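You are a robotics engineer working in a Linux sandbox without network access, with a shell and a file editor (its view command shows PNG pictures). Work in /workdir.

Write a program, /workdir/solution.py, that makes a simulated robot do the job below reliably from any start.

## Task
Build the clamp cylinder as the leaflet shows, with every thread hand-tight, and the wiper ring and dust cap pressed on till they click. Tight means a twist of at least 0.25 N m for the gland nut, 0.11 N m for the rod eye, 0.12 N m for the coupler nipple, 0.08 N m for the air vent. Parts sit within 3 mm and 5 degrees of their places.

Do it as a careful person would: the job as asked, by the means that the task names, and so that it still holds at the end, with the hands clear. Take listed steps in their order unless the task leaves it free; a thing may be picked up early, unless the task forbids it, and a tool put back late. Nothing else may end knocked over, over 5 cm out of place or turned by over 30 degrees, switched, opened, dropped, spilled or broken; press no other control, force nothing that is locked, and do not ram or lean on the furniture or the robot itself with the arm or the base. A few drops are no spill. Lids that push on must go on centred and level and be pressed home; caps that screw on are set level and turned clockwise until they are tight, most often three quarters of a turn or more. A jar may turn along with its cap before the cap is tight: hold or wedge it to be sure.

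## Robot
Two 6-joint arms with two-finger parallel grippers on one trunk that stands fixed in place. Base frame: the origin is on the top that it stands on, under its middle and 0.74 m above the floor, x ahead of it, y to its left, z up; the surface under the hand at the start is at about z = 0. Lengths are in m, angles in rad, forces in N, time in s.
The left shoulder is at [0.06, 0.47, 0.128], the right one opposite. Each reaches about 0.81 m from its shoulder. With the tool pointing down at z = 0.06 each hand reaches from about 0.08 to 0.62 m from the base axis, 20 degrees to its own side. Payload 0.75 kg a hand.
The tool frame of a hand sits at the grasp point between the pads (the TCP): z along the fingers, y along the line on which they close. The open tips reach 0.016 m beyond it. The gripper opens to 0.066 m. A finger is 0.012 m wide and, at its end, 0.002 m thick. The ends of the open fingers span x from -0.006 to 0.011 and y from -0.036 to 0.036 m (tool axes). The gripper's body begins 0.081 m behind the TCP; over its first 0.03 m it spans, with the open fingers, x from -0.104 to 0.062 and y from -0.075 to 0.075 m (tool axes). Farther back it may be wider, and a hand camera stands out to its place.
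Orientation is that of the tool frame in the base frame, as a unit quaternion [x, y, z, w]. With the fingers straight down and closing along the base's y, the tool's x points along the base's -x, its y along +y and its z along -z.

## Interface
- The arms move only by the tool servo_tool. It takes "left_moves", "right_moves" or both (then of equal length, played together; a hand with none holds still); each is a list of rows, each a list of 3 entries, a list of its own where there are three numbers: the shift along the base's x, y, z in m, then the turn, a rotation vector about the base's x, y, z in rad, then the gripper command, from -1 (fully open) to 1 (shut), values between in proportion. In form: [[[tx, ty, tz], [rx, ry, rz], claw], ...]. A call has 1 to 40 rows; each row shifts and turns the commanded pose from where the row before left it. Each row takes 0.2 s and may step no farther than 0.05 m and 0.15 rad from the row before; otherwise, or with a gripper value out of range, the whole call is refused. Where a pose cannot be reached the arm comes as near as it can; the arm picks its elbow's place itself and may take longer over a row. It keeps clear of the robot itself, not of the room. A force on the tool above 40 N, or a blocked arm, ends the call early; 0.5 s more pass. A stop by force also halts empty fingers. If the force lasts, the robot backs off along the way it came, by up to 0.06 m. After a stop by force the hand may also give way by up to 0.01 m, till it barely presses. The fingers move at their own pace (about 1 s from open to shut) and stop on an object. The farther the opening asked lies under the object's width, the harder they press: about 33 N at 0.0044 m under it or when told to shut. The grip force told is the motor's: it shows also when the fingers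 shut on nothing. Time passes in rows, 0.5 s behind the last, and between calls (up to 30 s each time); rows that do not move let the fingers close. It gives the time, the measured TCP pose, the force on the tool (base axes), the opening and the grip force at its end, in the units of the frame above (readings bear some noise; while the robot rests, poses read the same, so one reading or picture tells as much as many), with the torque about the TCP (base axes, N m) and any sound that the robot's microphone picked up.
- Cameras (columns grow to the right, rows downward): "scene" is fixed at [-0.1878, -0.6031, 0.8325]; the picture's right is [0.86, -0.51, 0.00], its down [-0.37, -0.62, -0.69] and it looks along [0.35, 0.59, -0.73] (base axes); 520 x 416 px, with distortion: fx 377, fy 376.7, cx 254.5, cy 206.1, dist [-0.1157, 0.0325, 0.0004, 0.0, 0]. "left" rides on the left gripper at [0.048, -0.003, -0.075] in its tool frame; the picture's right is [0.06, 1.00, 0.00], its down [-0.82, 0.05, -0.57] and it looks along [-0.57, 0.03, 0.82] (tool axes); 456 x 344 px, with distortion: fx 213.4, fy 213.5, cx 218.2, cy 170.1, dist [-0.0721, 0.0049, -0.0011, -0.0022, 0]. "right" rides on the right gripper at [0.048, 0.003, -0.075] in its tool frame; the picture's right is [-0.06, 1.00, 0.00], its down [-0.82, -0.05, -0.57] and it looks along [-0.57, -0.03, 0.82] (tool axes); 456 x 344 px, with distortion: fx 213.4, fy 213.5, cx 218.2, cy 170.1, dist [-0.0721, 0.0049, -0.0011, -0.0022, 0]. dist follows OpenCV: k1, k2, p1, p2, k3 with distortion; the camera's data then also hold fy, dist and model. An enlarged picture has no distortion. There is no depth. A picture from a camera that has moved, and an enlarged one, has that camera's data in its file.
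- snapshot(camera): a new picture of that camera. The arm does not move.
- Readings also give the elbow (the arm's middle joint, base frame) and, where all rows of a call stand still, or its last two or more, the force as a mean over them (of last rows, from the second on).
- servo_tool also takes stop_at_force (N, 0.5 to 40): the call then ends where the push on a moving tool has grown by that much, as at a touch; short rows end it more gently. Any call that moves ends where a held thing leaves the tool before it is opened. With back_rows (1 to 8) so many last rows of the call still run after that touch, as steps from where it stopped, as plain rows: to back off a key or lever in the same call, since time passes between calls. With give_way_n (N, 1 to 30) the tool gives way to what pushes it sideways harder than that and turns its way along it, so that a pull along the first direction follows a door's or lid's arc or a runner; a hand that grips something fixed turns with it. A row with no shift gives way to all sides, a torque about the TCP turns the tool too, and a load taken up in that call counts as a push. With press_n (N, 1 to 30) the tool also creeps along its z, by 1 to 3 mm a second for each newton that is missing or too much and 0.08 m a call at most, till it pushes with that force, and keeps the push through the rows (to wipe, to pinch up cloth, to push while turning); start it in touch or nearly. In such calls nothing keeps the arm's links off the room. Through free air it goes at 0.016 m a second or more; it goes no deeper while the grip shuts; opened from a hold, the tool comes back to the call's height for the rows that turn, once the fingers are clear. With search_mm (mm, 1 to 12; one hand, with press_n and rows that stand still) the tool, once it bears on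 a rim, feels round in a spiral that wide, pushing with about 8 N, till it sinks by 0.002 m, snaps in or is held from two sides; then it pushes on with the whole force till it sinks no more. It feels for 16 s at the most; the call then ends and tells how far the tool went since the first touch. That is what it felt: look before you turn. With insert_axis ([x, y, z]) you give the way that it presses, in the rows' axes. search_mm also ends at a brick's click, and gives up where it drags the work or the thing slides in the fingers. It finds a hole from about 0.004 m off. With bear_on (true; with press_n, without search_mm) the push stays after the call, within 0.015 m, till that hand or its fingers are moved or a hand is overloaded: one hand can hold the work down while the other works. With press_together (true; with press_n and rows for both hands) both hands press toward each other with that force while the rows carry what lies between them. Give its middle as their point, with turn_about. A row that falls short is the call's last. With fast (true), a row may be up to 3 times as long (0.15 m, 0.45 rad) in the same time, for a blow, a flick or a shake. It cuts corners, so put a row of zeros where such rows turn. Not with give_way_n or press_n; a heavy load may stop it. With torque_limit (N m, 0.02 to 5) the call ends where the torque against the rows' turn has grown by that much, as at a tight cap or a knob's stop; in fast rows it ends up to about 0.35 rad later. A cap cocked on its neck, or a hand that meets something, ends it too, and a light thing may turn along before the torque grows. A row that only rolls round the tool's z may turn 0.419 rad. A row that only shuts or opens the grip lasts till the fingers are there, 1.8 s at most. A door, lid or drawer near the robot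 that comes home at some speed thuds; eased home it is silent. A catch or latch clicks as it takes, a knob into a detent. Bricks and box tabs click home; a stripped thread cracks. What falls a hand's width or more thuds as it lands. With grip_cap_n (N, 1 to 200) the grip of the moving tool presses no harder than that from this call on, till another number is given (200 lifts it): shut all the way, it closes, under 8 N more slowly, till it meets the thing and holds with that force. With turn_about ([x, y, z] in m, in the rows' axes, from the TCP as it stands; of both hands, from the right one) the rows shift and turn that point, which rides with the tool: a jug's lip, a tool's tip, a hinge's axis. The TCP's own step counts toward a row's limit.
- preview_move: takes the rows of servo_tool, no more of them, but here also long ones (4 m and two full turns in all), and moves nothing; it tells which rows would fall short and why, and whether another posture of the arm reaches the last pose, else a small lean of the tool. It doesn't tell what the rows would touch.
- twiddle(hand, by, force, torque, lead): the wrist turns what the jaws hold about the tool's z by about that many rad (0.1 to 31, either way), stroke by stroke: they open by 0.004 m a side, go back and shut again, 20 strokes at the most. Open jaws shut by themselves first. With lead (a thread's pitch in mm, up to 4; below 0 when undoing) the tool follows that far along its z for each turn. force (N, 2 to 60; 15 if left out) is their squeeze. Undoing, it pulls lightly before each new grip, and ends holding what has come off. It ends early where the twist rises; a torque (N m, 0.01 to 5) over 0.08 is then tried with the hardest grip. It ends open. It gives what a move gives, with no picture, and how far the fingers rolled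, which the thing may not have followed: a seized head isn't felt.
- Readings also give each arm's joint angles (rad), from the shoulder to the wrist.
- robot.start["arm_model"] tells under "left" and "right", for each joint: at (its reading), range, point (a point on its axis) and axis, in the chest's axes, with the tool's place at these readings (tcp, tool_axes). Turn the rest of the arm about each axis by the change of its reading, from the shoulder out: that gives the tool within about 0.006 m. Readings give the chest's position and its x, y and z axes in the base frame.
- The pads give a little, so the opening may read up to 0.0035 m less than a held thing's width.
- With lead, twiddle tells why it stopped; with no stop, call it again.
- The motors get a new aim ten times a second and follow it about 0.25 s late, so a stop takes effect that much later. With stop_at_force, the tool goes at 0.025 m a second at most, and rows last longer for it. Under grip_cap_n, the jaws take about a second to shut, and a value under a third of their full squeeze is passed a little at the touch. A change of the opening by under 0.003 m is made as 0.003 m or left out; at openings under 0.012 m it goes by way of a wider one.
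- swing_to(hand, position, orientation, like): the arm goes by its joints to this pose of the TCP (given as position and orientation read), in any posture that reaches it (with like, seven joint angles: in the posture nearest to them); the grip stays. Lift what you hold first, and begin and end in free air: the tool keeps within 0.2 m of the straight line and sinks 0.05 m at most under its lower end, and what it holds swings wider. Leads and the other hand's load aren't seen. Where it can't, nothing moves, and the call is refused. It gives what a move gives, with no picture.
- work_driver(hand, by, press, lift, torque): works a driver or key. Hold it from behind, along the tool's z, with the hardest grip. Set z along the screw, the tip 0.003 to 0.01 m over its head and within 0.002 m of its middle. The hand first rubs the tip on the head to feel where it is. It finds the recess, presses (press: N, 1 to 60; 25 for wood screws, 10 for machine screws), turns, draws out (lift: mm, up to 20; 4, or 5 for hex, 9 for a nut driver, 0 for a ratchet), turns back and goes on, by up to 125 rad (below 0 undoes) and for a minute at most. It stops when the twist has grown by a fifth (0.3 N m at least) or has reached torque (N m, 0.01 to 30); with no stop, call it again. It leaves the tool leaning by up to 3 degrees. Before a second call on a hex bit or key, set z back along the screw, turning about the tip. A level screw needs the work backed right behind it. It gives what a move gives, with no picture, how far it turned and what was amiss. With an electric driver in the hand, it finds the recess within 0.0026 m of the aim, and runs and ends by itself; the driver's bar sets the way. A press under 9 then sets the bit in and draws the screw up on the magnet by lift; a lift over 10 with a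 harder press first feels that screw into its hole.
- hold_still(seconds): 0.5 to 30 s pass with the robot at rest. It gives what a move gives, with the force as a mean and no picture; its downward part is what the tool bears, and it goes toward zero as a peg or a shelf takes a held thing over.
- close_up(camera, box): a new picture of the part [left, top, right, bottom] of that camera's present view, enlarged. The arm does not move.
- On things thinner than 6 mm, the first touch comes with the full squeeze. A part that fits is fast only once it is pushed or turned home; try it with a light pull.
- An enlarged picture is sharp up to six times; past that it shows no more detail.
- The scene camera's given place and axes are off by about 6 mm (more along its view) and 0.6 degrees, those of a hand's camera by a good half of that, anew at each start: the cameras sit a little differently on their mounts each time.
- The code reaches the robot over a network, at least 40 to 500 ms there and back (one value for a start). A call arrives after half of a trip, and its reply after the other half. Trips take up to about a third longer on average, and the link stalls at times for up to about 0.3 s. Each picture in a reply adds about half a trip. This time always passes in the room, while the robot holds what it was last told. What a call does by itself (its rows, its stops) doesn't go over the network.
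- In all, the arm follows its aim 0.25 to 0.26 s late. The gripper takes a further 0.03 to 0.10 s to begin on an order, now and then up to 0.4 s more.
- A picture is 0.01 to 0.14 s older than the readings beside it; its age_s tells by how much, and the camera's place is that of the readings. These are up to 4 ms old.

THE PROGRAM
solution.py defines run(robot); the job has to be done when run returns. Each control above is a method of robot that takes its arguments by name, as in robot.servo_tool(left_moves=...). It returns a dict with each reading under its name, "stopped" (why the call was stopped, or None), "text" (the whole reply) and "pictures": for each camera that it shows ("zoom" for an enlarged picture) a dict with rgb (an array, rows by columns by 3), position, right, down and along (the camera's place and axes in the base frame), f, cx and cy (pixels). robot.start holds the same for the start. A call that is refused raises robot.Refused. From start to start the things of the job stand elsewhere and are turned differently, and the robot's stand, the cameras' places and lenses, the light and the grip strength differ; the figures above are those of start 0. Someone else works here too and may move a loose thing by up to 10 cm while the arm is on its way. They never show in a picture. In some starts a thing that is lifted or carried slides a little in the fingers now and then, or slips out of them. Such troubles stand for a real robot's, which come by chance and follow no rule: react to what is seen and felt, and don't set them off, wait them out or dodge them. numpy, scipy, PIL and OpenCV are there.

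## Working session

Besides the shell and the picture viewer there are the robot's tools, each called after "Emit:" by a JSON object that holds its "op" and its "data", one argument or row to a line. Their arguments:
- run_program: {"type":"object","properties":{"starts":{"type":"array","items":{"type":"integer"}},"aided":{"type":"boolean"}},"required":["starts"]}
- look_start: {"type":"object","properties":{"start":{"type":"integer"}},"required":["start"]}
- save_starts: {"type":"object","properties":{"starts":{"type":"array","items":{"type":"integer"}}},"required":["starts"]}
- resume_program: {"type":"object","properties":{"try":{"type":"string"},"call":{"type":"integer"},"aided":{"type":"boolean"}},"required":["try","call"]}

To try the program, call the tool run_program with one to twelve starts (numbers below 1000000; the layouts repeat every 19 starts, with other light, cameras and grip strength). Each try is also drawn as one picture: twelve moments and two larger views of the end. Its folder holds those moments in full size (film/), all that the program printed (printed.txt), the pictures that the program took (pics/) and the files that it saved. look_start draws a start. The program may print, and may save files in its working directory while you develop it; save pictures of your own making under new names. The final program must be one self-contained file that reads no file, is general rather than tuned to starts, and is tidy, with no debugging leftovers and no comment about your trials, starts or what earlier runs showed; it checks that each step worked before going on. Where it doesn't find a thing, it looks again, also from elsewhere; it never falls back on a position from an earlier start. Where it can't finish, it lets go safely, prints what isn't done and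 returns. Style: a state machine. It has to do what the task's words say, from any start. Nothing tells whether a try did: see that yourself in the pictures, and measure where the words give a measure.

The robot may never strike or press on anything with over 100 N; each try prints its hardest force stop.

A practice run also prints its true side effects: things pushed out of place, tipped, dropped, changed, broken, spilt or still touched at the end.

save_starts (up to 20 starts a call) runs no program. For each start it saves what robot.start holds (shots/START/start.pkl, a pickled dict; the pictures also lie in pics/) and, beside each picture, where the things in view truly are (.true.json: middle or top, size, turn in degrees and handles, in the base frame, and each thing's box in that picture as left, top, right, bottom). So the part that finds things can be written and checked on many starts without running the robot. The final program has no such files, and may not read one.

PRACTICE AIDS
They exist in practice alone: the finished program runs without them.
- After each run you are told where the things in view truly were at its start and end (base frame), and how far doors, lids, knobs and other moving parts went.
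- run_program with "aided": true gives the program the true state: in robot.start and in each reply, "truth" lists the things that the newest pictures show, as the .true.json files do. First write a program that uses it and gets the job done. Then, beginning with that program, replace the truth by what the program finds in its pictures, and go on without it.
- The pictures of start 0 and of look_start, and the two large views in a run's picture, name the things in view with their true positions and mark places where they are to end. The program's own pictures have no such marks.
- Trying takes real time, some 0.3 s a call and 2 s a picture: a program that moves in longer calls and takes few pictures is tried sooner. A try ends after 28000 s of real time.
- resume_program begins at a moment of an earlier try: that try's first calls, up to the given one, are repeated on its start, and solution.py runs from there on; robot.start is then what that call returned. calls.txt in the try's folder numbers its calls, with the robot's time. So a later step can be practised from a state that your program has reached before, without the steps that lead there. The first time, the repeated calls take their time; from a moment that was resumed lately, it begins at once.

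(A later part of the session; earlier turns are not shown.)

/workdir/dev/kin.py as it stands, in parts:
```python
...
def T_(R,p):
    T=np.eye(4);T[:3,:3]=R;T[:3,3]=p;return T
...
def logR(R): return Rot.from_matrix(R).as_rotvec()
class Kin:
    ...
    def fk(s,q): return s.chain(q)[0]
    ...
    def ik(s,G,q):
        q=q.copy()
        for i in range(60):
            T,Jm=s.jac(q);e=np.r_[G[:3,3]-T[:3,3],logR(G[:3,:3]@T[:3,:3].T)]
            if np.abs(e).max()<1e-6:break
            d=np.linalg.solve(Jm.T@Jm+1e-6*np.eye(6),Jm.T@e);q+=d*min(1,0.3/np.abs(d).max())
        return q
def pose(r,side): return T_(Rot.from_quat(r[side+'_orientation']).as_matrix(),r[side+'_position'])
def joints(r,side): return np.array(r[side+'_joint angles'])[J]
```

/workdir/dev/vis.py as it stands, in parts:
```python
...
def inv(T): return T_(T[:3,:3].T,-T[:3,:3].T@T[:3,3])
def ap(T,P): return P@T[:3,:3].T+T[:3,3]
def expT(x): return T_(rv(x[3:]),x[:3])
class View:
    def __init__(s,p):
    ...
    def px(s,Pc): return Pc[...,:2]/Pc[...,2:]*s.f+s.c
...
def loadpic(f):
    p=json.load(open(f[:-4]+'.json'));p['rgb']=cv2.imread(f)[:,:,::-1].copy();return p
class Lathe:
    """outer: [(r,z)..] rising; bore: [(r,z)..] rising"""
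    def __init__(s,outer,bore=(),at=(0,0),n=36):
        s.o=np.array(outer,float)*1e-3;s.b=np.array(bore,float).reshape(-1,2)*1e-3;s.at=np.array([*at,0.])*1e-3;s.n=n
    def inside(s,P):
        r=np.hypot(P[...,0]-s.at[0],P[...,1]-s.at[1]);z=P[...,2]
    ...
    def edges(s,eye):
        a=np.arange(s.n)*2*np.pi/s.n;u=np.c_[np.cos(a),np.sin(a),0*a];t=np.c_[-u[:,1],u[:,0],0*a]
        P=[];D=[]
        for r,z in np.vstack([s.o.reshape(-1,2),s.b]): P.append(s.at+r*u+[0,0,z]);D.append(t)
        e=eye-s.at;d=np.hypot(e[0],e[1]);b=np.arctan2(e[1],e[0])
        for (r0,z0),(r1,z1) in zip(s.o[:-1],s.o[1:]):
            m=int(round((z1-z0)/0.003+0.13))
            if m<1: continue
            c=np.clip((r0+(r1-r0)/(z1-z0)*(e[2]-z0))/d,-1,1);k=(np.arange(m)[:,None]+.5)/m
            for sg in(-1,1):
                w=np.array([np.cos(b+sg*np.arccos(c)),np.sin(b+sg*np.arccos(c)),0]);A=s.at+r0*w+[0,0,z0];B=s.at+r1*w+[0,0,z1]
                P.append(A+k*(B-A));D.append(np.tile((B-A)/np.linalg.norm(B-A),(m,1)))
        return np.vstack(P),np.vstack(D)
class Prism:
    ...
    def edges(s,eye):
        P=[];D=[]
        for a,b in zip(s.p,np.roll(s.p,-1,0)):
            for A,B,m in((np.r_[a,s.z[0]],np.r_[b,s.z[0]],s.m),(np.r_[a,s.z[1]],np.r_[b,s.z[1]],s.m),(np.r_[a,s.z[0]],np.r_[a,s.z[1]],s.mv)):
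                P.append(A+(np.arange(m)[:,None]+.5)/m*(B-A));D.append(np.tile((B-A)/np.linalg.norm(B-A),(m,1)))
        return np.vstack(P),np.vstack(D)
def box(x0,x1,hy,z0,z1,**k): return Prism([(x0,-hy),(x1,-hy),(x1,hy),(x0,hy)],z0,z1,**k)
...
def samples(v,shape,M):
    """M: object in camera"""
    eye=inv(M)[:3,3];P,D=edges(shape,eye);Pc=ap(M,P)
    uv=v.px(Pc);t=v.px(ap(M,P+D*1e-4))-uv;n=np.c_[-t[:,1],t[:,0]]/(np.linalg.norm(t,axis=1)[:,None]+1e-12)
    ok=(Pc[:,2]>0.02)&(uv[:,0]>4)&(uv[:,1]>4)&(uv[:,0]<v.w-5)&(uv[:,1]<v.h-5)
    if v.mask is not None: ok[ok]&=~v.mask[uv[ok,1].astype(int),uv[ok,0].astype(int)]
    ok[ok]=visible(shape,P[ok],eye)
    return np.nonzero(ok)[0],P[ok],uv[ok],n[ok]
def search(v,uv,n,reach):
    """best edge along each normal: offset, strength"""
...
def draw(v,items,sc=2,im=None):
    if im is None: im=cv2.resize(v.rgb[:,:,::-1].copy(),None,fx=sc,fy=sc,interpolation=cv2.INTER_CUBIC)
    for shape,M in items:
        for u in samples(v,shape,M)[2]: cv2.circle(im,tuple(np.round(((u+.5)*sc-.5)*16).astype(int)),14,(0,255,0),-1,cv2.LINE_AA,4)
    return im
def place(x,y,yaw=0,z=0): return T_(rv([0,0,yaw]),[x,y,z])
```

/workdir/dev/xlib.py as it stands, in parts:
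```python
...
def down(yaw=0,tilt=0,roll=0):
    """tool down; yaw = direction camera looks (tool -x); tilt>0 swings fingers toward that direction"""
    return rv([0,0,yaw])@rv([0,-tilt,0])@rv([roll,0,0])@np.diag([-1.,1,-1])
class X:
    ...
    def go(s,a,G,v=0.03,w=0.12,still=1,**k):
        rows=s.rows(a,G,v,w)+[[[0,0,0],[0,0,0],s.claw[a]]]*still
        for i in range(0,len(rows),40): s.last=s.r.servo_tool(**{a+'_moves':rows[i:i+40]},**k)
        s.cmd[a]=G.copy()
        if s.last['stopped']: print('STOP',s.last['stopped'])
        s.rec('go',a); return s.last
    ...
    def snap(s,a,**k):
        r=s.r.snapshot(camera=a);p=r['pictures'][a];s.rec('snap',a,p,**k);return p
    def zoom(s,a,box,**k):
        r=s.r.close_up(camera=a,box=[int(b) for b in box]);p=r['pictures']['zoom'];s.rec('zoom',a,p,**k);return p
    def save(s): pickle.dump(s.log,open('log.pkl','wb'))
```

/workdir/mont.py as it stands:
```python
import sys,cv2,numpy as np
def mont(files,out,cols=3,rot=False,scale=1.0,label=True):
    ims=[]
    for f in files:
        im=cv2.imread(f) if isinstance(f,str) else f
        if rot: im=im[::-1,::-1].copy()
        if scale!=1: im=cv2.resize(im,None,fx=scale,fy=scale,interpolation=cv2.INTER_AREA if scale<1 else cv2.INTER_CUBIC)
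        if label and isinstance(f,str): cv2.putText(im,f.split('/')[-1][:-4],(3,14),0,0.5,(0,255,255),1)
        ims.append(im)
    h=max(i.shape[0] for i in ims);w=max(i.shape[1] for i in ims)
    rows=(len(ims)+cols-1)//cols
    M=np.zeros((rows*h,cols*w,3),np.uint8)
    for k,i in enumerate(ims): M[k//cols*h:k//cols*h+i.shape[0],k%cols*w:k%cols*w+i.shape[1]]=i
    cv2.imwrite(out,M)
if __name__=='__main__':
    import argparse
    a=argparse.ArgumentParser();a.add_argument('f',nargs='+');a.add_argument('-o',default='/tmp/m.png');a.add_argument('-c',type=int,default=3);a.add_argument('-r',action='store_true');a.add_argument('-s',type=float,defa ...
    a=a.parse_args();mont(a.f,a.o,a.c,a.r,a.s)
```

```bash
cd /workdir; cat >> dev/vis.py <<'E'
def shift_search(v,uv,n,reach,step=1.0):
    gx=cv2.Sobel(v.g,cv2.CV_32F,1,0)/8;gy=cv2.Sobel(v.g,cv2.CV_32F,0,1)/8
    k=np.arange(-reach,reach+.1,step);S=np.stack(np.meshgrid(k,k),-1).reshape(-1,2)
    Q=(S[:,None]+uv).astype(np.float32)
    a=cv2.remap(gx,Q[...,0],Q[...,1],cv2.INTER_LINEAR);b=cv2.remap(gy,Q[...,0],Q[...,1],cv2.INTER_LINEAR)
    n=n.astype(np.float32)
    on=np.linalg.norm(a*n[:,:1]+b*n[:,1:],axis=2);off=np.linalg.norm(a*n[:,1:]-b*n[:,:1],axis=2)
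    sc=(np.minimum(on,0.04)-np.minimum(off,0.04)).mean(1)
    return S[sc.argmax()],sc.max()
def fit_cam(v,items,reaches=(6,4,3,2,1.5,1.5),prior=(0.01,0.1)):
    T0=v.T.copy()
    for reach in reaches:
        P=[];U=[];N=[]
        for shape,W in items:
            _,p,uv,n=samples(v,shape,inv(v.T)@W);P.append(ap(W,p));U.append(uv);N.append(n)
        P=np.vstack(P);U=np.vstack(U);N=np.vstack(N)
        off,w=search(v,U,N,reach);G=U+N*off[:,None];Tc=v.T.copy()
        def res(x):
            T=Tc@expT(x);D=inv(T0)@T
            return np.r_[w*((v.px(ap(inv(T),P))-G)*N).sum(1),D[:3,3]/prior[0]*.3,logR(D[:3,:3])/prior[1]*.3]
        r=least_squares(res,np.zeros(6),loss='cauchy',f_scale=reach/5);v.T=Tc@expT(r.x)
    e=r.fun[:-6][w>0.5]
    return np.median(np.abs(e)),len(e),len(w)
E
cat > dev/shapes.py <<'E'
from vis import *
def disc(r,z,at,n=10): return Lathe([(r,z)],at=at,n=n)
BODY=[box(-63,94,38,0,12,m=14,mv=1),box(56,90,17,12,53,m=5),box(-73.3,-20,12,67,88,m=5,mv=2),Lathe([(26,25),(26,96),(24,96),(24,112)],[(20,20),(20,112)]),
 Lathe([],[(6.5,45),(6.5,53)],at=(73.2,0),n=14),Lathe([],[(5.5,80),(5.5,88)],at=(-61.5,0),n=14)]+[disc(5,12,(x,y)) for x in(-51,81) for y in(-27.7,27.7)]
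NUT=[Lathe([(29,0),(29,28),(26,31),(12,31),(12,39)],[(9,0),(9,39)])]
WIPER=[Lathe([(17.5,0),(17.5,12)],[(9,0),(9,12)],n=20)]
ROD=[Lathe([(19.5,0),(19.5,16),(8,16),(8,147),(5,147),(5,159)],n=14)]
TUBE=[Lathe([(13,0),(13,30)],[(9,0),(9,30)],n=16)]
BUSH=[Lathe([(19.5,0),(19.5,16),(23,16),(23,22)],[(9,0),(9,22)],n=16)]
E
cat > /tmp/a.py <<'E'
import sys; sys.path.insert(0,'/workdir/dev')
from shapes import *
import pickle
sys.path.insert(0,'/workdir');from mont import mont
L=[e for e in pickle.load(open('runs/006_start0/log.pkl','rb')) if e['kind']=='snap']
items=[(BODY,place(.146,.085,np.radians(169))@place(-0.0103,0)),(NUT,place(.314,-.064)),(WIPER,place(.204,-.043)),(ROD,place(.275,.22)),(TUBE,place(.133,.175)),(BUSH,place(.249,.354))]
ims=[];out=[]
for e in L:
    v=View(e['pic']);T0=v.T.copy()
    v.mask=np.zeros((v.h,v.w),np.uint8)
    cv2.fillPoly(v.mask,[np.array([(0,183),(144,127),(152,150),(90,344),(0,344)]),np.array([(456,180),(284,118),(280,145),(345,344),(456,344)])],1);v.mask=v.mask>0
    S=[samples(v,s,inv(v.T)@W) for s,W in items[:1]]
    sh,sc=shift_search(v,np.vstack([s[2] for s in S]),np.vstack([s[3] for s in S]),24)
    v.T=v.T@expT(np.array([0,0,0,sh[1]/v.f,-sh[0]/v.f,0]))
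    q=fit_cam(v,items,(8,8,6,6,4,3,2,1.5,1.5))
    print(sh,round(sc,4),q,(v.T[:3,3]-T0[:3,3])*1e3,np.degrees(logR(v.T[:3,:3]@T0[:3,:3].T)))
    ims.append(draw(v,[(s,inv(v.T)@W) for s,W in items]));out.append(v.T)
mont(ims[1:5],'/tmp/a.png',2);pickle.dump(out,open('/tmp/true.pkl','wb'))
E
python3 /tmp/a.py
```

```text
[ 0. -3.] 0.0168 (np.float64(0.484944036981188), 718, 797) [-7.6377 -2.59    3.5246] [ 0.226  -0.2068 -2.3549]
[-1. -2.] 0.018 (np.float64(0.5117502597915118), 642, 713) [-5.7341 -2.0166  2.9557] [-0.2125  0.4397 -2.4763]
[ 0. -2.] 0.0192 (np.float64(0.441254393997929), 434, 471) [-2.3377 -3.7524  2.8797] [-0.8421  1.0038 -2.6556]
[-2. -2.] 0.0169 (np.float64(0.3604874042606012), 362, 404) [-3.0854 -3.5506  1.043 ] [ 0.2084  0.6164 -2.4741]
[ 1. -3.] 0.0182 (np.float64(0.43214009328331715), 806, 910) [-6.5527 -3.0495  1.0457] [ 0.1723  1.0235 -2.4855]
[-2. -2.] 0.0167 (np.float64(0.36499717506025087), 853, 936) [-6.2051 -0.585   0.7208] [ 0.5063  1.5829 -2.1248]
[-4. -3.] 0.0156 (np.float64(0.4335686082873423), 662, 755) [-5.7899  1.1294  0.1996] [ 0.522   0.4045 -2.4096]
[-1. -2.] 0.0178 (np.float64(0.4156766102500863), 718, 834) [-7.9389 -1.6612  0.6096] [ 0.4914  0.43   -2.467 ]
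[-1. -3.] 0.0169 (np.float64(0.36812574711874296), 393, 480) [-7.8505  0.1435  0.9064] [-0.2976  0.5706 -2.5755]
[-5. -3.] 0.0175 (np.float64(0.43949842201216394), 730, 820) [-4.7327  1.3494  0.058 ] [ 0.4491  0.4274 -2.185 ]
[ 0. -1.] 0.0173 (np.float64(0.38665383262927666), 841, 926) [-6.3945 -2.1493  0.173 ] [ 0.2954  1.2045 -2.4344]
[-3. -2.] 0.0172 (np.float64(0.40991695631799785), 837, 931) [-7.1014  1.3705  2.2978] [ 0.314   1.2246 -2.3595]
[-6.  0.] 0.0176 (np.float64(0.46650893316060105), 729, 798) [-6.2547 -0.4592 -0.027 ] [ 1.3176  0.0092 -2.3484]
[ 0. -1.] 0.0181 (np.float64(0.41477696162994604), 751, 826) [-7.0786 -2.0502 -1.4358] [ 0.7209  0.8461 -2.3999]
[-3. -1.] 0.016 (np.float64(0.40871612809550806), 854, 904) [-8.555  -0.8401 -2.8946] [ 1.1827  1.5204 -1.91  ]
[-5. -4.] 0.0164 (np.float64(0.4564420620730097), 575, 637) [-4.6852 -0.3005  0.1302] [ 0.485   0.5776 -2.2652]
[-3. -2.] 0.0158 (np.float64(0.479410513927533), 537, 643) [-7.4637 -5.6332 -2.4122] [ 1.7677  0.6028 -2.3817]
[-1. -1.] 0.0156 (np.float64(0.40385787731858563), 839, 911) [-7.6681 -0.5554  0.0046] [ 0.5492  1.3506 -2.3994]
[-2. -1.] 0.0182 (np.float64(0.4222920320822668), 581, 654) [-5.2718 -2.4556  1.1136] [ 0.3864  0.3984 -2.3413]
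[-2. -1.] 0.0164 (np.float64(0.4343380681693639), 813, 904) [-7.1346  0.0749  0.4073] [ 0.5358  1.0803 -2.4863]
[-2. -2.] 0.0155 (np.float64(0.3798837962209388), 819, 914) [-6.5605 -0.3236  0.0379] [ 0.8016  1.6401 -2.0638]
[ 0. -2.] 0.0174 (np.float64(0.4418187777425642), 466, 537) [-5.6705 -4.6878  1.0841] [ 0.3471  0.0023 -2.3327]
[-3.  0.] 0.0166 (np.float64(0.38842304655744453), 849, 914) [-7.7605 -0.1722 -0.0138] [ 0.7752  1.5141 -2.1522]
[-2. -3.] 0.0178 (np.float64(0.44791007481591844), 660, 755) [-7.2422 -0.1436  3.9119] [-0.3001  0.5546 -2.4566]
[-2. -2.] 0.0187 (np.float64(0.5196341647495781), 552, 640) [-5.263  -2.1077  0.91  ] [ 0.4426  0.4606 -2.4418]
[-1. -4.] 0.0166 (np.float64(0.3611398357316658), 426, 503) [-6.5408  0.1032  1.3304] [-0.497   0.4522 -2.6519]
[-2. -4.] 0.0162 (np.float64(0.5558078878217008), 483, 576) [-4.4606 -6.7561 -3.2054] [ 1.7753  1.1122 -2.1278]
[-3. -3.] 0.017 (np.float64(0.41013737284707436), 694, 798) [-5.7456 -0.227   0.4073] [ 0.6115  0.4086 -2.2962]
[ 2. -2.] 0.0177 (np.float64(0.47074288014699484), 492, 546) [-3.2468 -3.1041  0.1535] [-0.2401  1.077  -2.292 ]
[ 1. -3.] 0.0185 (np.float64(0.4222518009558411), 648, 762) [-6.8814 -2.8084  1.7395] [ 0.2773  0.6417 -2.3864]
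[-1. -1.] 0.0186 (np.float64(0.47577298020589653), 571, 680) [-7.7511 -1.7004  1.0847] [ 0.3956 -0.0736 -2.504 ]
[-1. -2.] 0.0173 (np.float64(0.4112436159476033), 658, 777) [-7.0532 -1.2568  0.6575] [ 0.2648  0.6928 -2.3394]
[-6.  0.] 0.0185 (np.float64(0.45062393558198033), 744, 824) [-6.29    0.0858  1.6374] [ 0.7659  0.4718 -2.3912]
[-3. -1.] 0.0165 (np.float64(0.4615082162982378), 614, 686) [-5.9356 -1.9104  0.678 ] [ 0.4385  0.3877 -2.2841]
[-2. -2.] 0.0181 (np.float64(0.38798024585843), 562, 641) [-6.5646 -1.7146  1.2316] [ 0.2588  0.4026 -2.2945]
[-2. -3.] 0.0184 (np.float64(0.4682196616898628), 505, 589) [-5.1722 -3.3603  5.0405] [-0.3732  0.4926 -2.3756]
```

View /tmp/a.png

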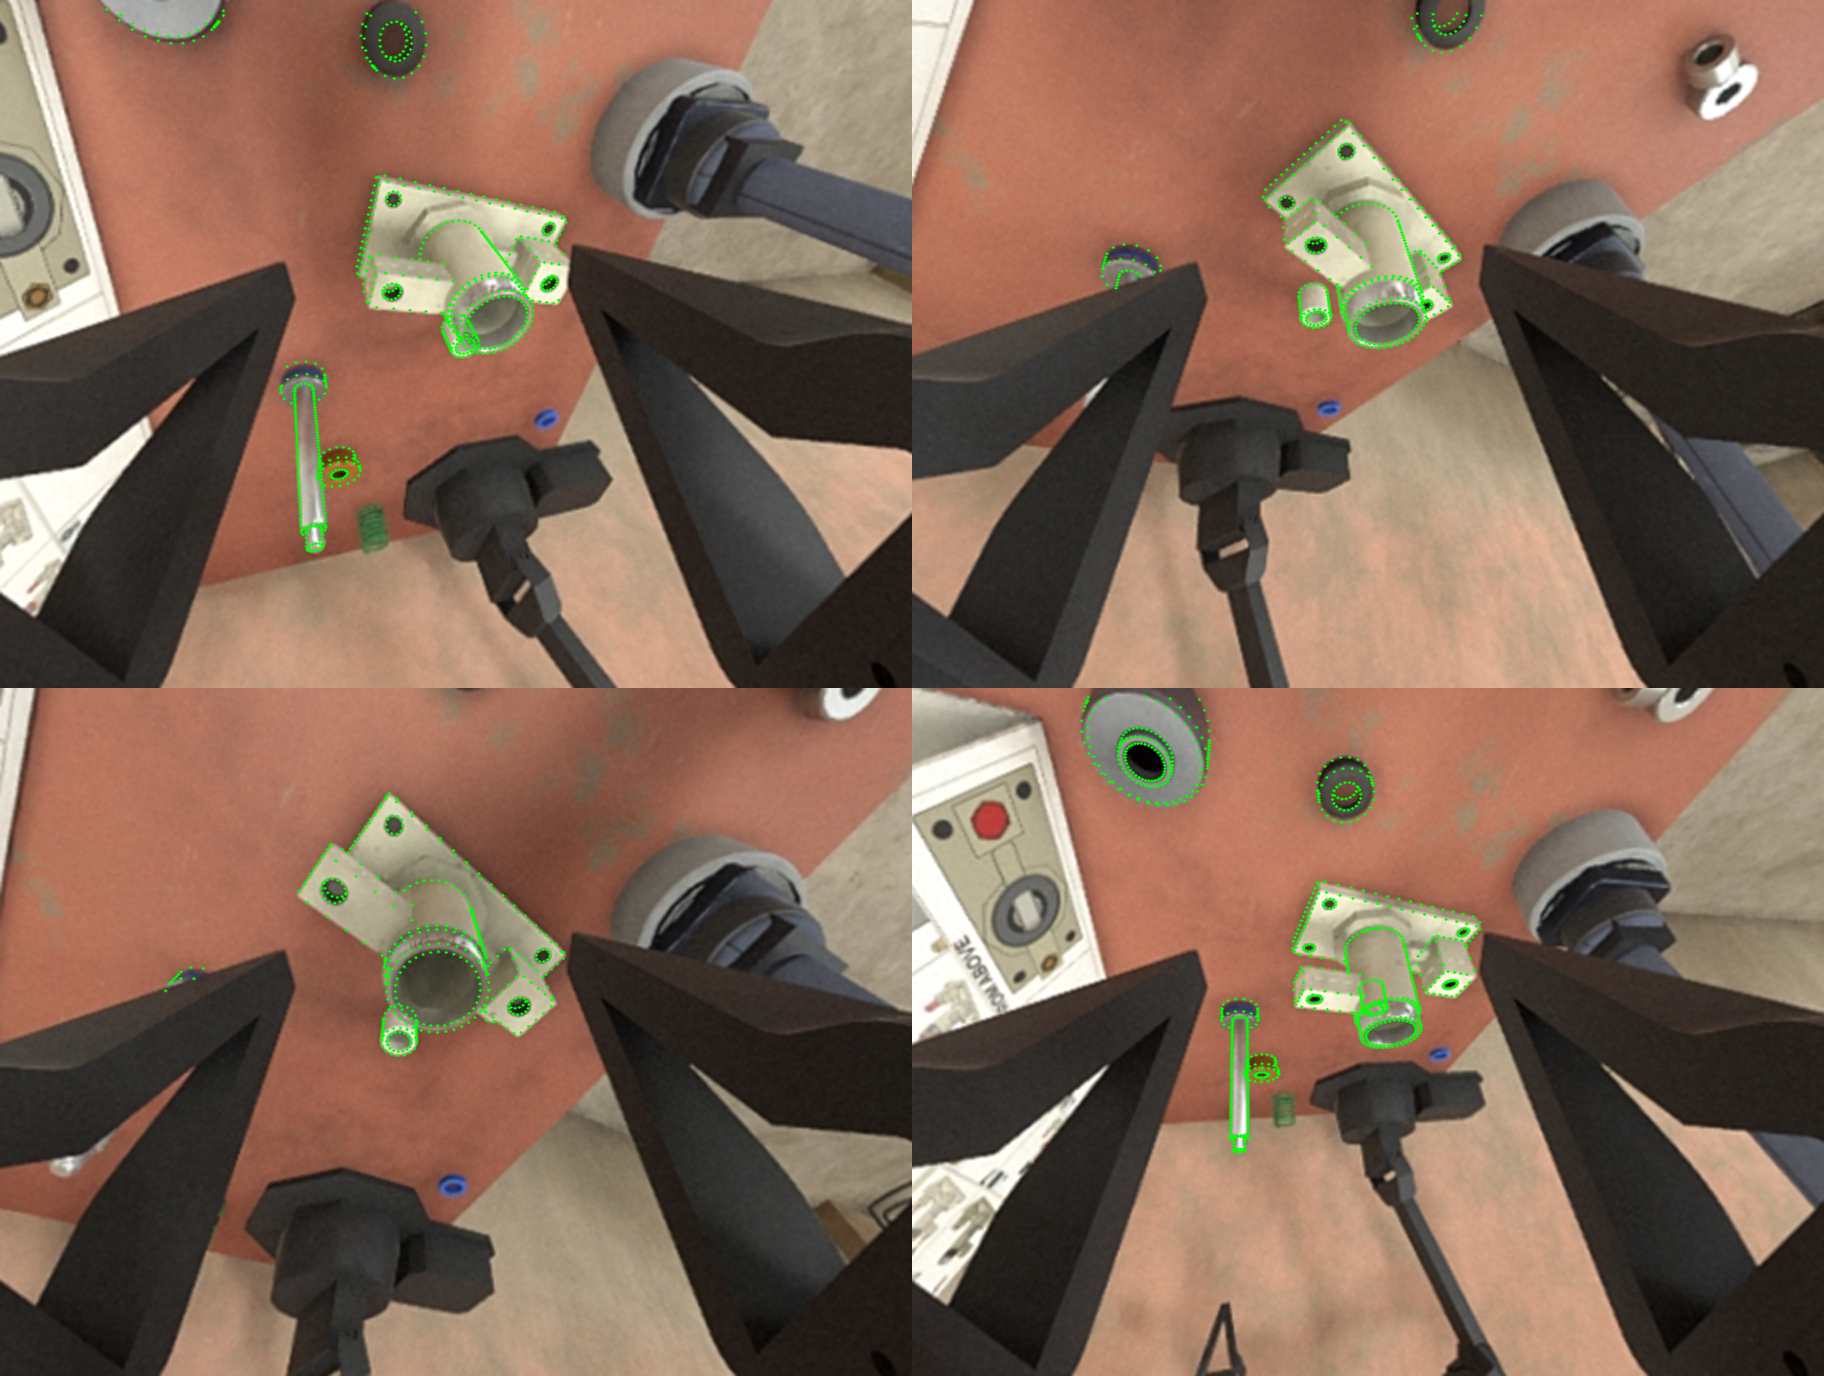

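```bash
cd /workdir; cat >> dev/xlib.py <<'E'
CAM={'left':np.array([0.0488,-0.0025,-0.0745]),'right':np.array([0.047,0.0027,-0.0748])}
def camT(a):
    g=1 if a=='left' else -1
    r=np.array([0.06*g,0.998,0]);al=np.array([-0.5741,0.034*g,0.818])
    return T_(Rot.from_matrix(np.array([r,np.cross(al,r),al]).T).as_matrix(),CAM[a])
def pix(T,a,P):
    c=np.linalg.inv(T@camT(a))@np.r_[P,1];u=c[:2]/c[2];r2=u@u
    return u*(1-0.0721*r2+0.0049*r2*r2)*213.4+[218.2,170.1],c[2]
def zbox(u,half):
    half=max(half,29);hw=half*456/344
    x=np.clip(u[0],hw,456-hw);y=np.clip(u[1],half,344-half)
    return [round(x-hw),round(y-half),round(x+hw),round(y+half)]
def ok(k,G,q):
    q2=k.ik(G,q)
    return None if (np.abs(k.fk(q2)-G).max()>1e-4 or (q2<k.range[:,0]+.08).any() or (q2>k.range[:,1]-.08).any() or q2[4]<0.2 or q2[2]<0.25) else q2
def truth(s):
    import json
    T={}
    for c in ['scene','left','right']:
        for t in json.load(open(f'/workdir/shots/{s}/pics/000_{c}.true.json'))['things']: T[t['name']]=t
    return T
E
cat > solution.py <<'E'
import sys; sys.path.insert(0,'/workdir/dev')
from xlib import *
def run(robot):
    x=X(robot); rng=np.random.default_rng(0)
    TR=truth(0); TR['rod seal']=dict(centre=[-0.016,0.342,0.004],size=[.03,.03,.008])
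    x.go('left',T_(down(0),[0.3,0.45,0.3]))
    for a,names in (('right',['gland nut','wiper ring','rod eye','fitting holder','air vent','dust cap','coupler nipple','cylinder body']),('left',['cylinder body','piston rod','stop tube','guide bush','return spring','rod seal'])):
        g=1 if a=='right' else -1
        k=x.kin[a]; q=joints(x.last,a)
        for name in names:
            tgt=np.array(TR[name]['centre']);n=0;size=np.linalg.norm(TR[name]['size']);big=size>0.15
            zmin=0.2 if a=='left' or big else 0.16
            for it in range(3000):
                if n>=(6 if big else 4):break
                yaw=g*rng.uniform(-0.8,3.6);tilt=rng.uniform(0,0.7) if n else 0
                R=down(yaw,tilt,0)
                ang=np.radians(rng.uniform(10,14) if n==0 else rng.uniform(16,30)); dirc=R@np.array([-np.sin(ang),0,np.cos(ang)])
                c=tgt-dirc*rng.uniform(0.2,0.36); p=c-R@[0.048,0,-0.075]
                if p[2]<zmin or p[2]>zmin+0.03 or np.hypot(p[0],p[1])<0.15 or p[0]<0.0 or p[0]>(0.33 if a=='left' else 0.4): continue
                G=T_(R,p);q2=ok(k,G,q)
                if q2 is None or abs(q2[5])>2.5 or np.abs(q2-q).max()>2.0: continue
                q=q2
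                x.last=robot.swing_to(hand=a,position=list(p),orientation=list(Rot.from_matrix(R).as_quat()),like=list(np.insert(q,2,0)));x.cmd[a]=G
                u,d=pix(pose(x.last,a),a,tgt)
                x.snap(a,name=name)
                x.zoom(a,zbox(u,size*0.45/d*213+10),name=name);n+=1
                print(name,n,p,np.degrees([yaw,tilt]),(joints(x.last,a)-q)*1e3,x.last['time'])
        R=down(0);p=[0.3,-0.45*g,0.3];q=ok(k,T_(R,p),np.array([0,0,1.5,0,1.5,0]))
        x.last=robot.swing_to(hand=a,position=list(p),orientation=list(Rot.from_matrix(R).as_quat()),like=list(np.insert(q,2,0)))
    x.save()
E
```

```text
(no output)
```

Emit:
{"op": "run_program", "data": {
  "starts": [0]
}}

```text
start 0: the program crashed; ended at 108 s after 138 calls; force stops 0; side effects: none; picture: runs/007_start0/film.png
truly, at the start (base frame, m): cylinder body middle [0.146, 0.085, 0.056], turned 169.0 degrees; piston rod middle [0.275, 0.22, 0.08], turned 23.0 degrees; stop tube middle [0.133, 0.175, 0.015], turned 11.0 degrees; return spring middle [0.21, 0.484, 0.027], turned 54.0 degrees; guide bush middle [0.249, 0.354, 0.011], turned -60.0 degrees; coupler nipple middle [0.317, -0.318, 0.011], turned 7.0 degrees; air vent middle [0.004, -0.335, 0.009], turned -106.0 degrees; dust cap middle [0.288, -0.42, 0.011], turned 97.0 degrees; gland nut middle [0.314, -0.064, 0.02], turned 106.0 degrees; wiper ring middle [0.204, -0.043, 0.006], turned 122.0 degrees; rod eye middle [0.039, -0.128, 0.011], turned -89.0 degrees; leaflet middle [0.489, 0.137, 0.133], turned -97.0 degrees; fitting holder middle [0.1, -0.225, 0.01], turned -90.0 degrees
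truly, at the end (base frame, m): cylinder body middle [0.146, 0.085, 0.056], turned 169.0 degrees; piston rod middle [0.275, 0.22, 0.08], turned 23.0 degrees; stop tube middle [0.133, 0.175, 0.015], turned 11.0 degrees; return spring middle [0.21, 0.484, 0.027], turned 54.0 degrees; guide bush middle [0.249, 0.354, 0.011], turned -60.0 degrees; rod seal middle [-0.016, 0.342, 0.004], turned 60.0 degrees; coupler nipple middle [0.317, -0.318, 0.011], turned 7.0 degrees; air vent middle [0.004, -0.335, 0.009], turned -106.0 degrees; dust cap middle [0.288, -0.42, 0.011], turned 97.0 degrees; gland nut middle [0.314, -0.064, 0.02], turned 106.0 degrees; wiper ring middle [0.204, -0.043, 0.006], turned 122.0 degrees; rod eye middle [0.039, -0.128, 0.011], turned -89.0 degrees; fitting holder middle [0.1, -0.225, 0.01], turned -90.0 degrees
2  6.6607] 76.1
piston rod 1 [0.2806 0.2112 0.2079] [-57.4435   0.    ] [-5.9209 20.914   4.0135  0.1326  0.6301  0.4791] 78.6
piston rod 2 [0.1358 0.1909 0.2126] [11.8103 25.2226] [-3.9641 15.9873  1.7371  6.1095 -0.2282 -3.1939] 81.2
piston rod 3 [0.1067 0.3255 0.2203] [-32.0847  37.6782] [-15.9102  27.2309   0.8825   7.6094  -0.092    8.5692] 83.2
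piston rod 4 [0.1919 0.3307 0.2096] [-53.1193  36.877 ] [1548.2083  127.7405  -53.8423 -805.5547  550.6074 1777.7081] 84.8
piston rod 5 [0.1773 0.2582 0.2237] [-21.3401   8.4129] [ 5.5832 -0.3677 17.7603 -0.1413  2.8783  2.8157] 87.2
piston rod 6 [0.1951 0.1389 0.2216] [45.4042 15.2   ] [-5.8412  1.7455 20.245   5.6239 -7.2395 -3.5701] 89.3
stop tube 1 [0.1289 0.1818 0.2052] [-58.9064   0.    ] [-5.9745 15.8207  2.7758 -0.2235  2.9979  3.9885] 91.8
stop tube 2 [0.2141 0.3029 0.2218] [-122.379    13.6374] [ 8.9468 10.354   2.5726 -4.9933 -2.8201  7.8721] 94.4
stop tube 3 [0.2869 0.2509 0.2108] [-153.754   25.327] [ 9.3589  5.0707 16.2545 -8.4166 -2.6029  5.0505] 96.1
stop tube 4 [0.2779 0.2485 0.2222] [-153.1106   24.7829] [-7.8451 19.9349 16.0098 -5.3985 -2.7982 -4.1481] 97.3
guide bush 1 [0.252  0.368  0.2072] [-102.2585    0.    ] [ 8.1713 13.5757  2.1143  0.8098 -0.5639 -0.2905] 99.1
guide bush 2 [0.2047 0.3865 0.2081] [-36.3232   3.4612] [-1.579   4.3506  5.157  -0.0725  0.0288 -1.814 ] 101.1
guide bush 3 [0.1459 0.3629 0.2019] [-4.9405 10.4494] [-25.3748  12.5623   3.2322   1.1359  -1.3994  -2.1934] 103.6
guide bush 4 [0.1844 0.4363 0.2174] [-51.8807   0.7727] [ 9.7076 -1.6904 18.7492 -0.7283 -2.6363 11.1556] 106.0
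return spring 1 [0.2109 0.4826 0.2073] [-57.2763   0.    ] [ 7.3109  1.9336 15.7427  0.7407  3.2909  7.8339] 107.6
Traceback (most recent call last):
  File "solution.py", line 23, in run
    x.last=robot.swing_to(hand=a,position=list(p),orientation=list(Rot.from_matrix(R).as_quat()),like=list(np.insert(q,2,0)));x.cmd[a]=G
           ~~~~~~~~~~~~~~^^^^^^^^^^^^^^^^^^^^^^^^^^^^^^^^^^^^^^^^^^^^^^^^^^^^^^^^^^^^^^^^^^^^^^^^^^^^^^^^^^^^^^^^^^^^^^^^^^^^
Refused: it found no way there; nothing moved
```

```bash
cd /workdir; ls runs/007_start0/pics/*zoom.png | wc -l;  python3 mont.py $(ls runs/007_start0/pics/*zoom.png | sed -n '1,12p;17,28p') -c 6 -s 0.7 -o /tmp/a.png; python3 mont.py $(ls runs/007_start0/pics/*zoom.png | sed -n '13,14p;29,60p') -c 7 -s 0.6 -o /tmp/b.png
```

```text
45
```

View /tmp/a.png

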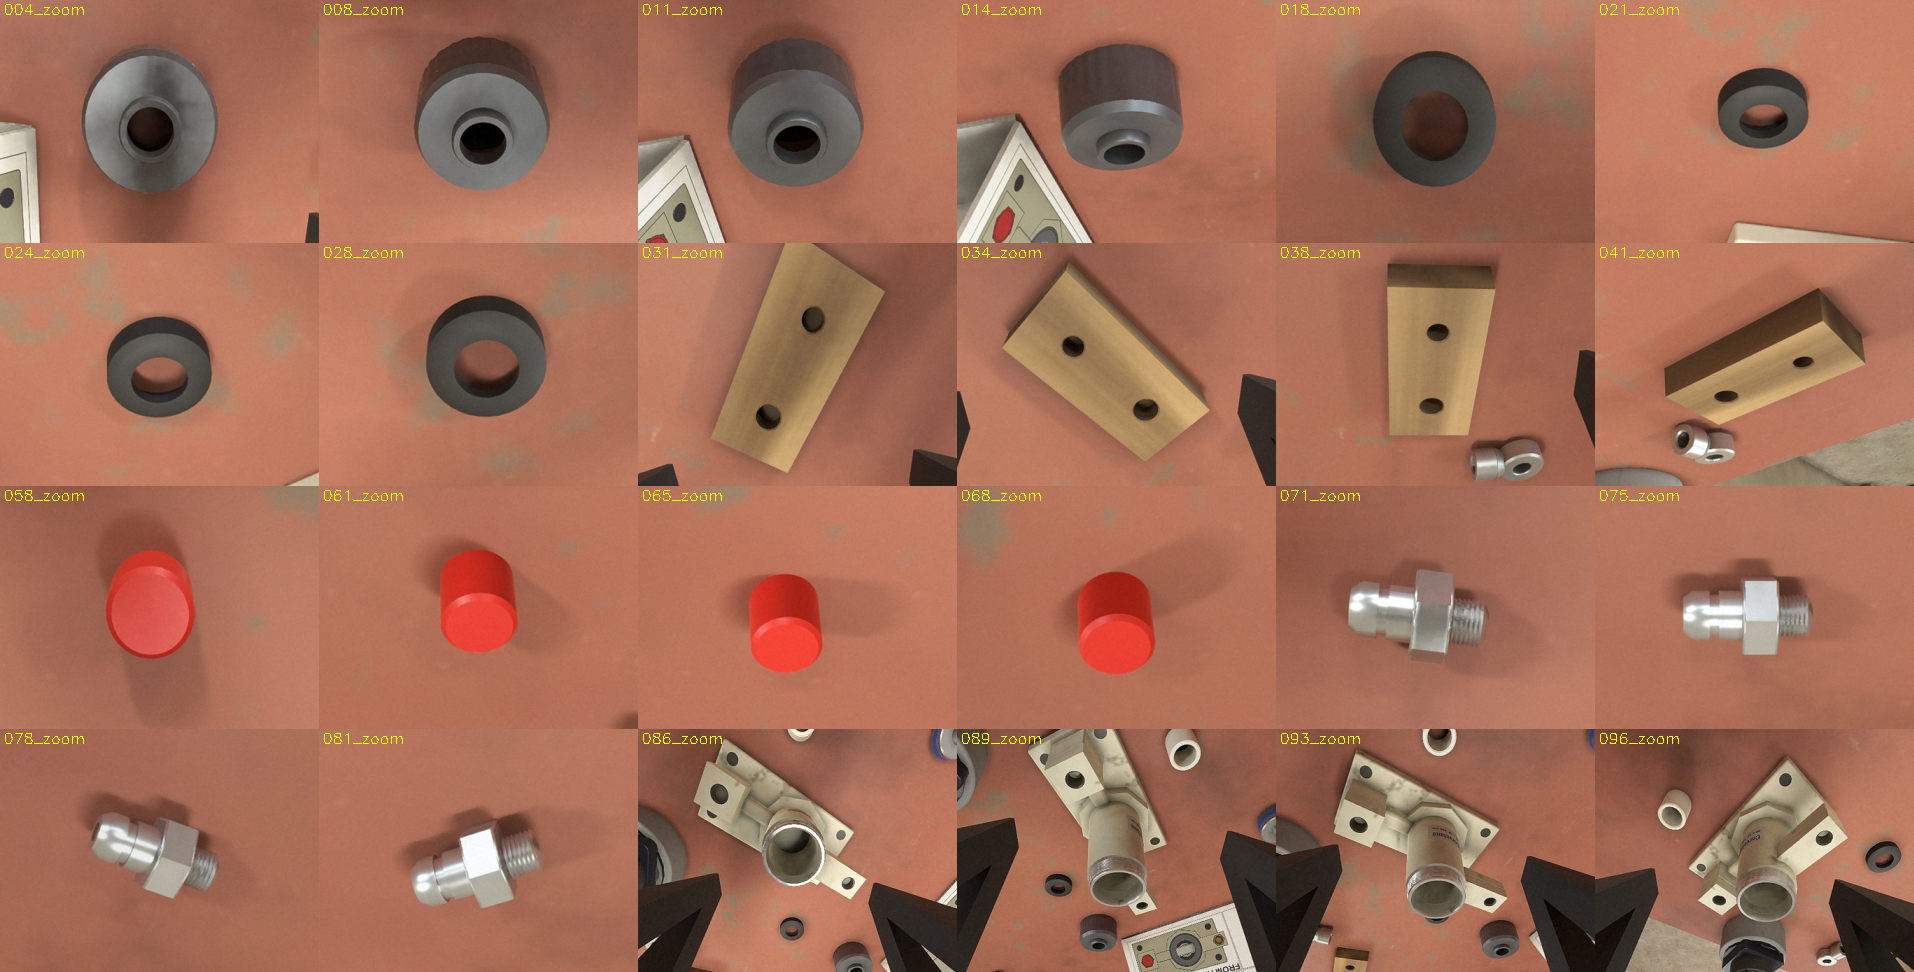

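View /tmp/b.png

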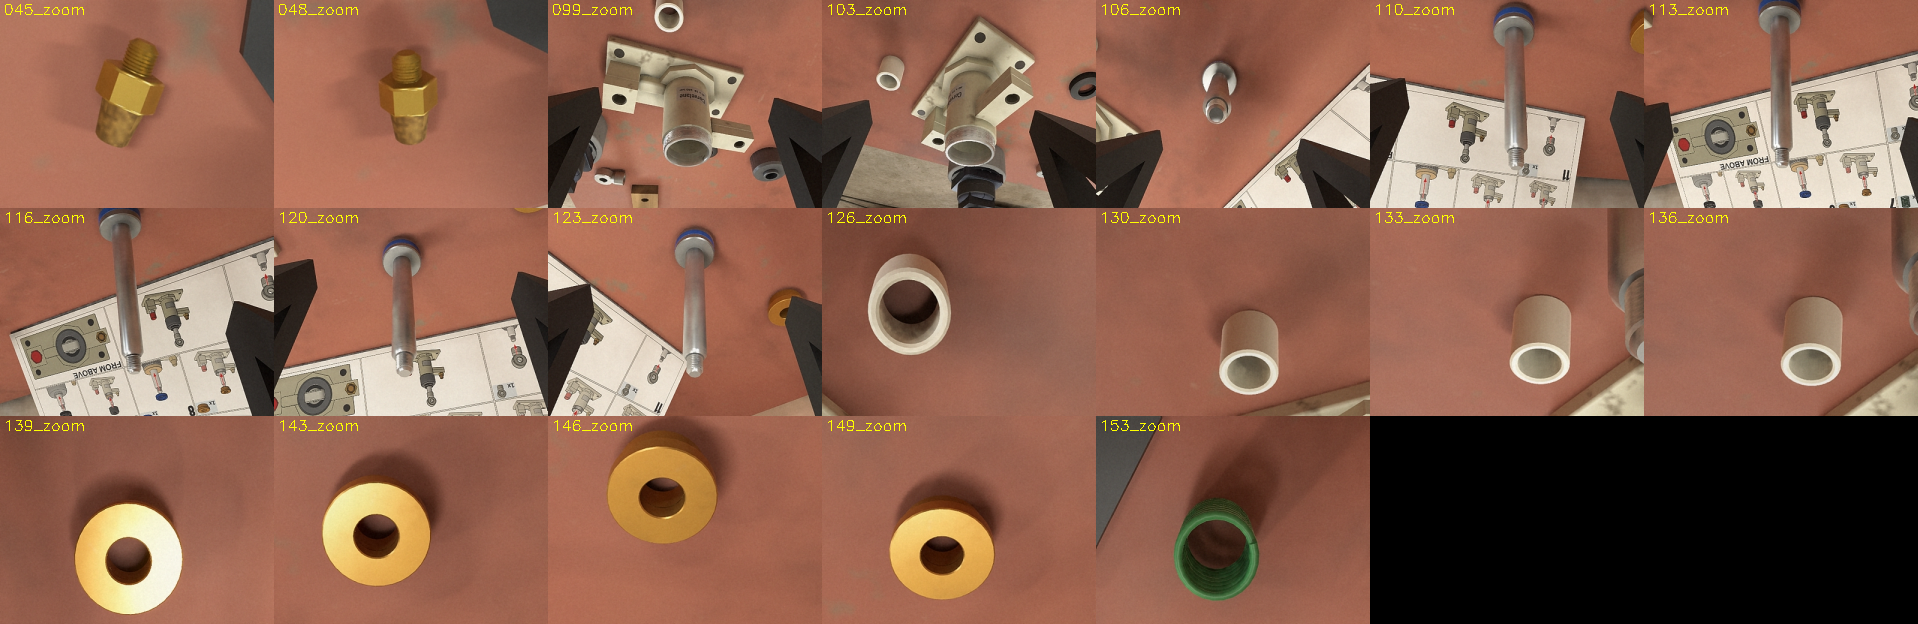

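```bash
cd /workdir; cat > dev/shapefit.py <<'E'
from shapes import *
import sys;sys.path.insert(0,'/workdir');from mont import mont
def fingermask(v):
    g=v.rgb.max(2)<75
    g=cv2.morphologyEx(g.astype(np.uint8),cv2.MORPH_OPEN,np.ones((9,9)))
    n,l,st,_=cv2.connectedComponentsWithStats(g);m=np.zeros(g.shape,np.uint8)
    for i in range(1,n):
        x,y,w,h,a=st[i]
        if (x==0 or x+w==v.w or y+h==v.h) and a>500: m[l==i]=1
    return cv2.dilate(m,np.ones((9,9)))>0
def shapefit(files,make,g0,fixed,W,out,reaches=(10,8,6,4,3,3,2,2,2),rprior=0.03,sr=60,cols=4,sc=1):
    names=[k for k in g0 if k not in fixed];g=dict(g0)
    V=[View(loadpic(f)) for f in files];Ms=[];M0=[]
    mk=lambda g:make(type('G',(),g))
    for v,w in zip(V,W if isinstance(W,list) else [W]*len(V)):
        v.mask=fingermask(v)
        M=inv(v.T)@w;M0.append(M.copy())
        for r,st in((sr,2),(6,1)):
            v.mask,mm=None,v.mask
            _,P,uv,n=samples(v,mk(g),M);v.mask=mm;sh,_=shift_search(v,uv,n,r,st)
            M=M.copy();M[:2,3]+=sh/v.f*M[2,3]
        Ms.append(M)
    for reach in reaches:
        sh=mk(g);D=[]
        for v,M in zip(V,Ms):
            i,P,uv,n=samples(v,sh,M);off,w=search(v,uv,n,reach);D.append((i,uv+n*off[:,None],n,w,inv(M)[:3,3]))
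        cnt=len(edges(sh,D[0][4])[0])
        def res(x):
            s=mk({**g,**dict(zip(names,x[6*len(V):]))});R=[]
            for j,(v,M,(i,G,n,w,eye)) in enumerate(zip(V,Ms,D)):
                M2=M@expT(x[6*j:6*j+6]);P=edges(s,eye)[0]
                assert len(P)==cnt
                R+=[w*((v.px(ap(M2,P[i]))-G)*n).sum(1),logR(M2[:3,:3]@M0[j][:3,:3].T)/rprior,(M2[:3,3]-M0[j][:3,3])/0.01]
            R.append((x[6*len(V):]-[g0[k] for k in names])/1.5)
            return np.concatenate(R)
        r=least_squares(res,np.r_[np.zeros(6*len(V)),[g[k] for k in names]],loss='cauchy',f_scale=reach/4,x_scale='jac',max_nfev=8)
        Ms=[M@expT(r.x[6*j:6*j+6]) for j,M in enumerate(Ms)];g.update(zip(names,r.x[6*len(V):]))
    print({k:round(float(x),2) for k,x in g.items()},'med',np.median(np.abs(r.fun[r.fun!=0])).round(2),'depth',[round((M[2,3]-m[2,3])*1e3,1) for M,m in zip(Ms,M0)])
    ims=[draw(v,[(mk(g),M)],sc) for v,M in zip(V,Ms)]
    if out: mont(ims,out,cols)
    return ims
Z=lambda *n,r='007_start0':[f'/workdir/runs/{r}/pics/{i:03d}_zoom.png' for i in n]
E
sed -i 's/m=int(round((z1-z0)\/0.003+0.13))/m=s.ms[j]/; s/for (r0,z0),(r1,z1) in zip(s.o\[:-1\],s.o\[1:\]):/for j,((r0,z0),(r1,z1)) in enumerate(zip(s.o[:-1],s.o[1:])):/' dev/vis.py
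python3 - <<'E'
s=open('/workdir/dev/vis.py').read()
s=s.replace("def __init__(s,outer,bore=(),at=(0,0),n=36):","def __init__(s,outer,bore=(),at=(0,0),n=36,ms=None):")
s=s.replace("s.at=np.array([*at,0.])*1e-3;s.n=n","s.at=np.array([*at,0.])*1e-3;s.n=n\n        s.ms=ms if ms is not None else np.round(np.diff(s.o.reshape(-1,2)[:,1])/0.003+0.13).astype(int)")
open('/workdir/dev/vis.py','w').write(s)
E
cat > /tmp/a.py <<'E'
import sys; sys.path.insert(0,'/workdir/dev')
from shapefit import *
def body(G):
    return [box(G.px0,G.px1,G.py,0,G.pt,m=14,mv=1),box(G.bx-G.bh,G.bx+G.bh,G.bh,G.pt,G.bz,m=6),box(G.ax0,-20,G.ah,G.az0,G.az,m=7,mv=2),Lathe([(G.R,G.cz),(G.R,G.tz),(G.tr,G.tz),(G.tr,G.H)],[(G.br,G.tz),(G.br,G.H)],ms=[12,0,3]),
 Lathe([],[(G.nr,G.bz-12),(G.nr,G.bz)],at=(G.bx,0),n=20),Lathe([],[(G.vr,G.az-12),(G.vr,G.az)],at=(G.vx,0),n=20)]+[disc(G.hr,G.pt,(x,y),16) for x in(G.hx0,G.hx1) for y in(-G.hy,G.hy)]
g=dict(px0=-63,px1=94,py=38,pt=12,bx=73.2,bh=17,bz=53,ax0=-73.3,ah=12,az0=67,az=88,R=26,cz=24,tz=96,tr=24,H=112,br=20,nr=6.5,vr=5.5,vx=-61.5,hr=5,hx0=-51,hx1=81,hy=27.7)
W=place(.146,.085,np.radians(169))@place(-0.0103,0)
W1=place(.425,-.159,np.radians(62))@place(-0.0103,0)
shapefit(Z(86,89,93,96,99,103)+Z(10,r='004_start0')+Z(8,r='003_start1'),body,g,['H'],[W]*7+[W1],'/tmp/a.png',sc=1)
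E
python3 /tmp/a.py
```

```text
{'px0': -62.23, 'px1': 96.02, 'py': 38.18, 'pt': 10.94, 'bx': 74.92, 'bh': 17.19, 'bz': 53.42, 'ax0': -72.91, 'ah': 12.2, 'az0': 66.81, 'az': 87.88, 'R': 26.21, 'cz': 20.99, 'tz': 96.47, 'tr': 23.66, 'H': 112.0, 'br': 21.33, 'nr': 7.62, 'vr': 5.99, 'vx': -60.71, 'hr': 5.44, 'hx0': -50.57, 'hx1': 83.0, 'hy': 27.29} med 0.18 depth [np.float64(0.6), np.float64(-4.7), np.float64(0.7), np.float64(6.3), np.float64(4.0), np.float64(4.5), np.float64(15.5), np.float64(6.2)]
```

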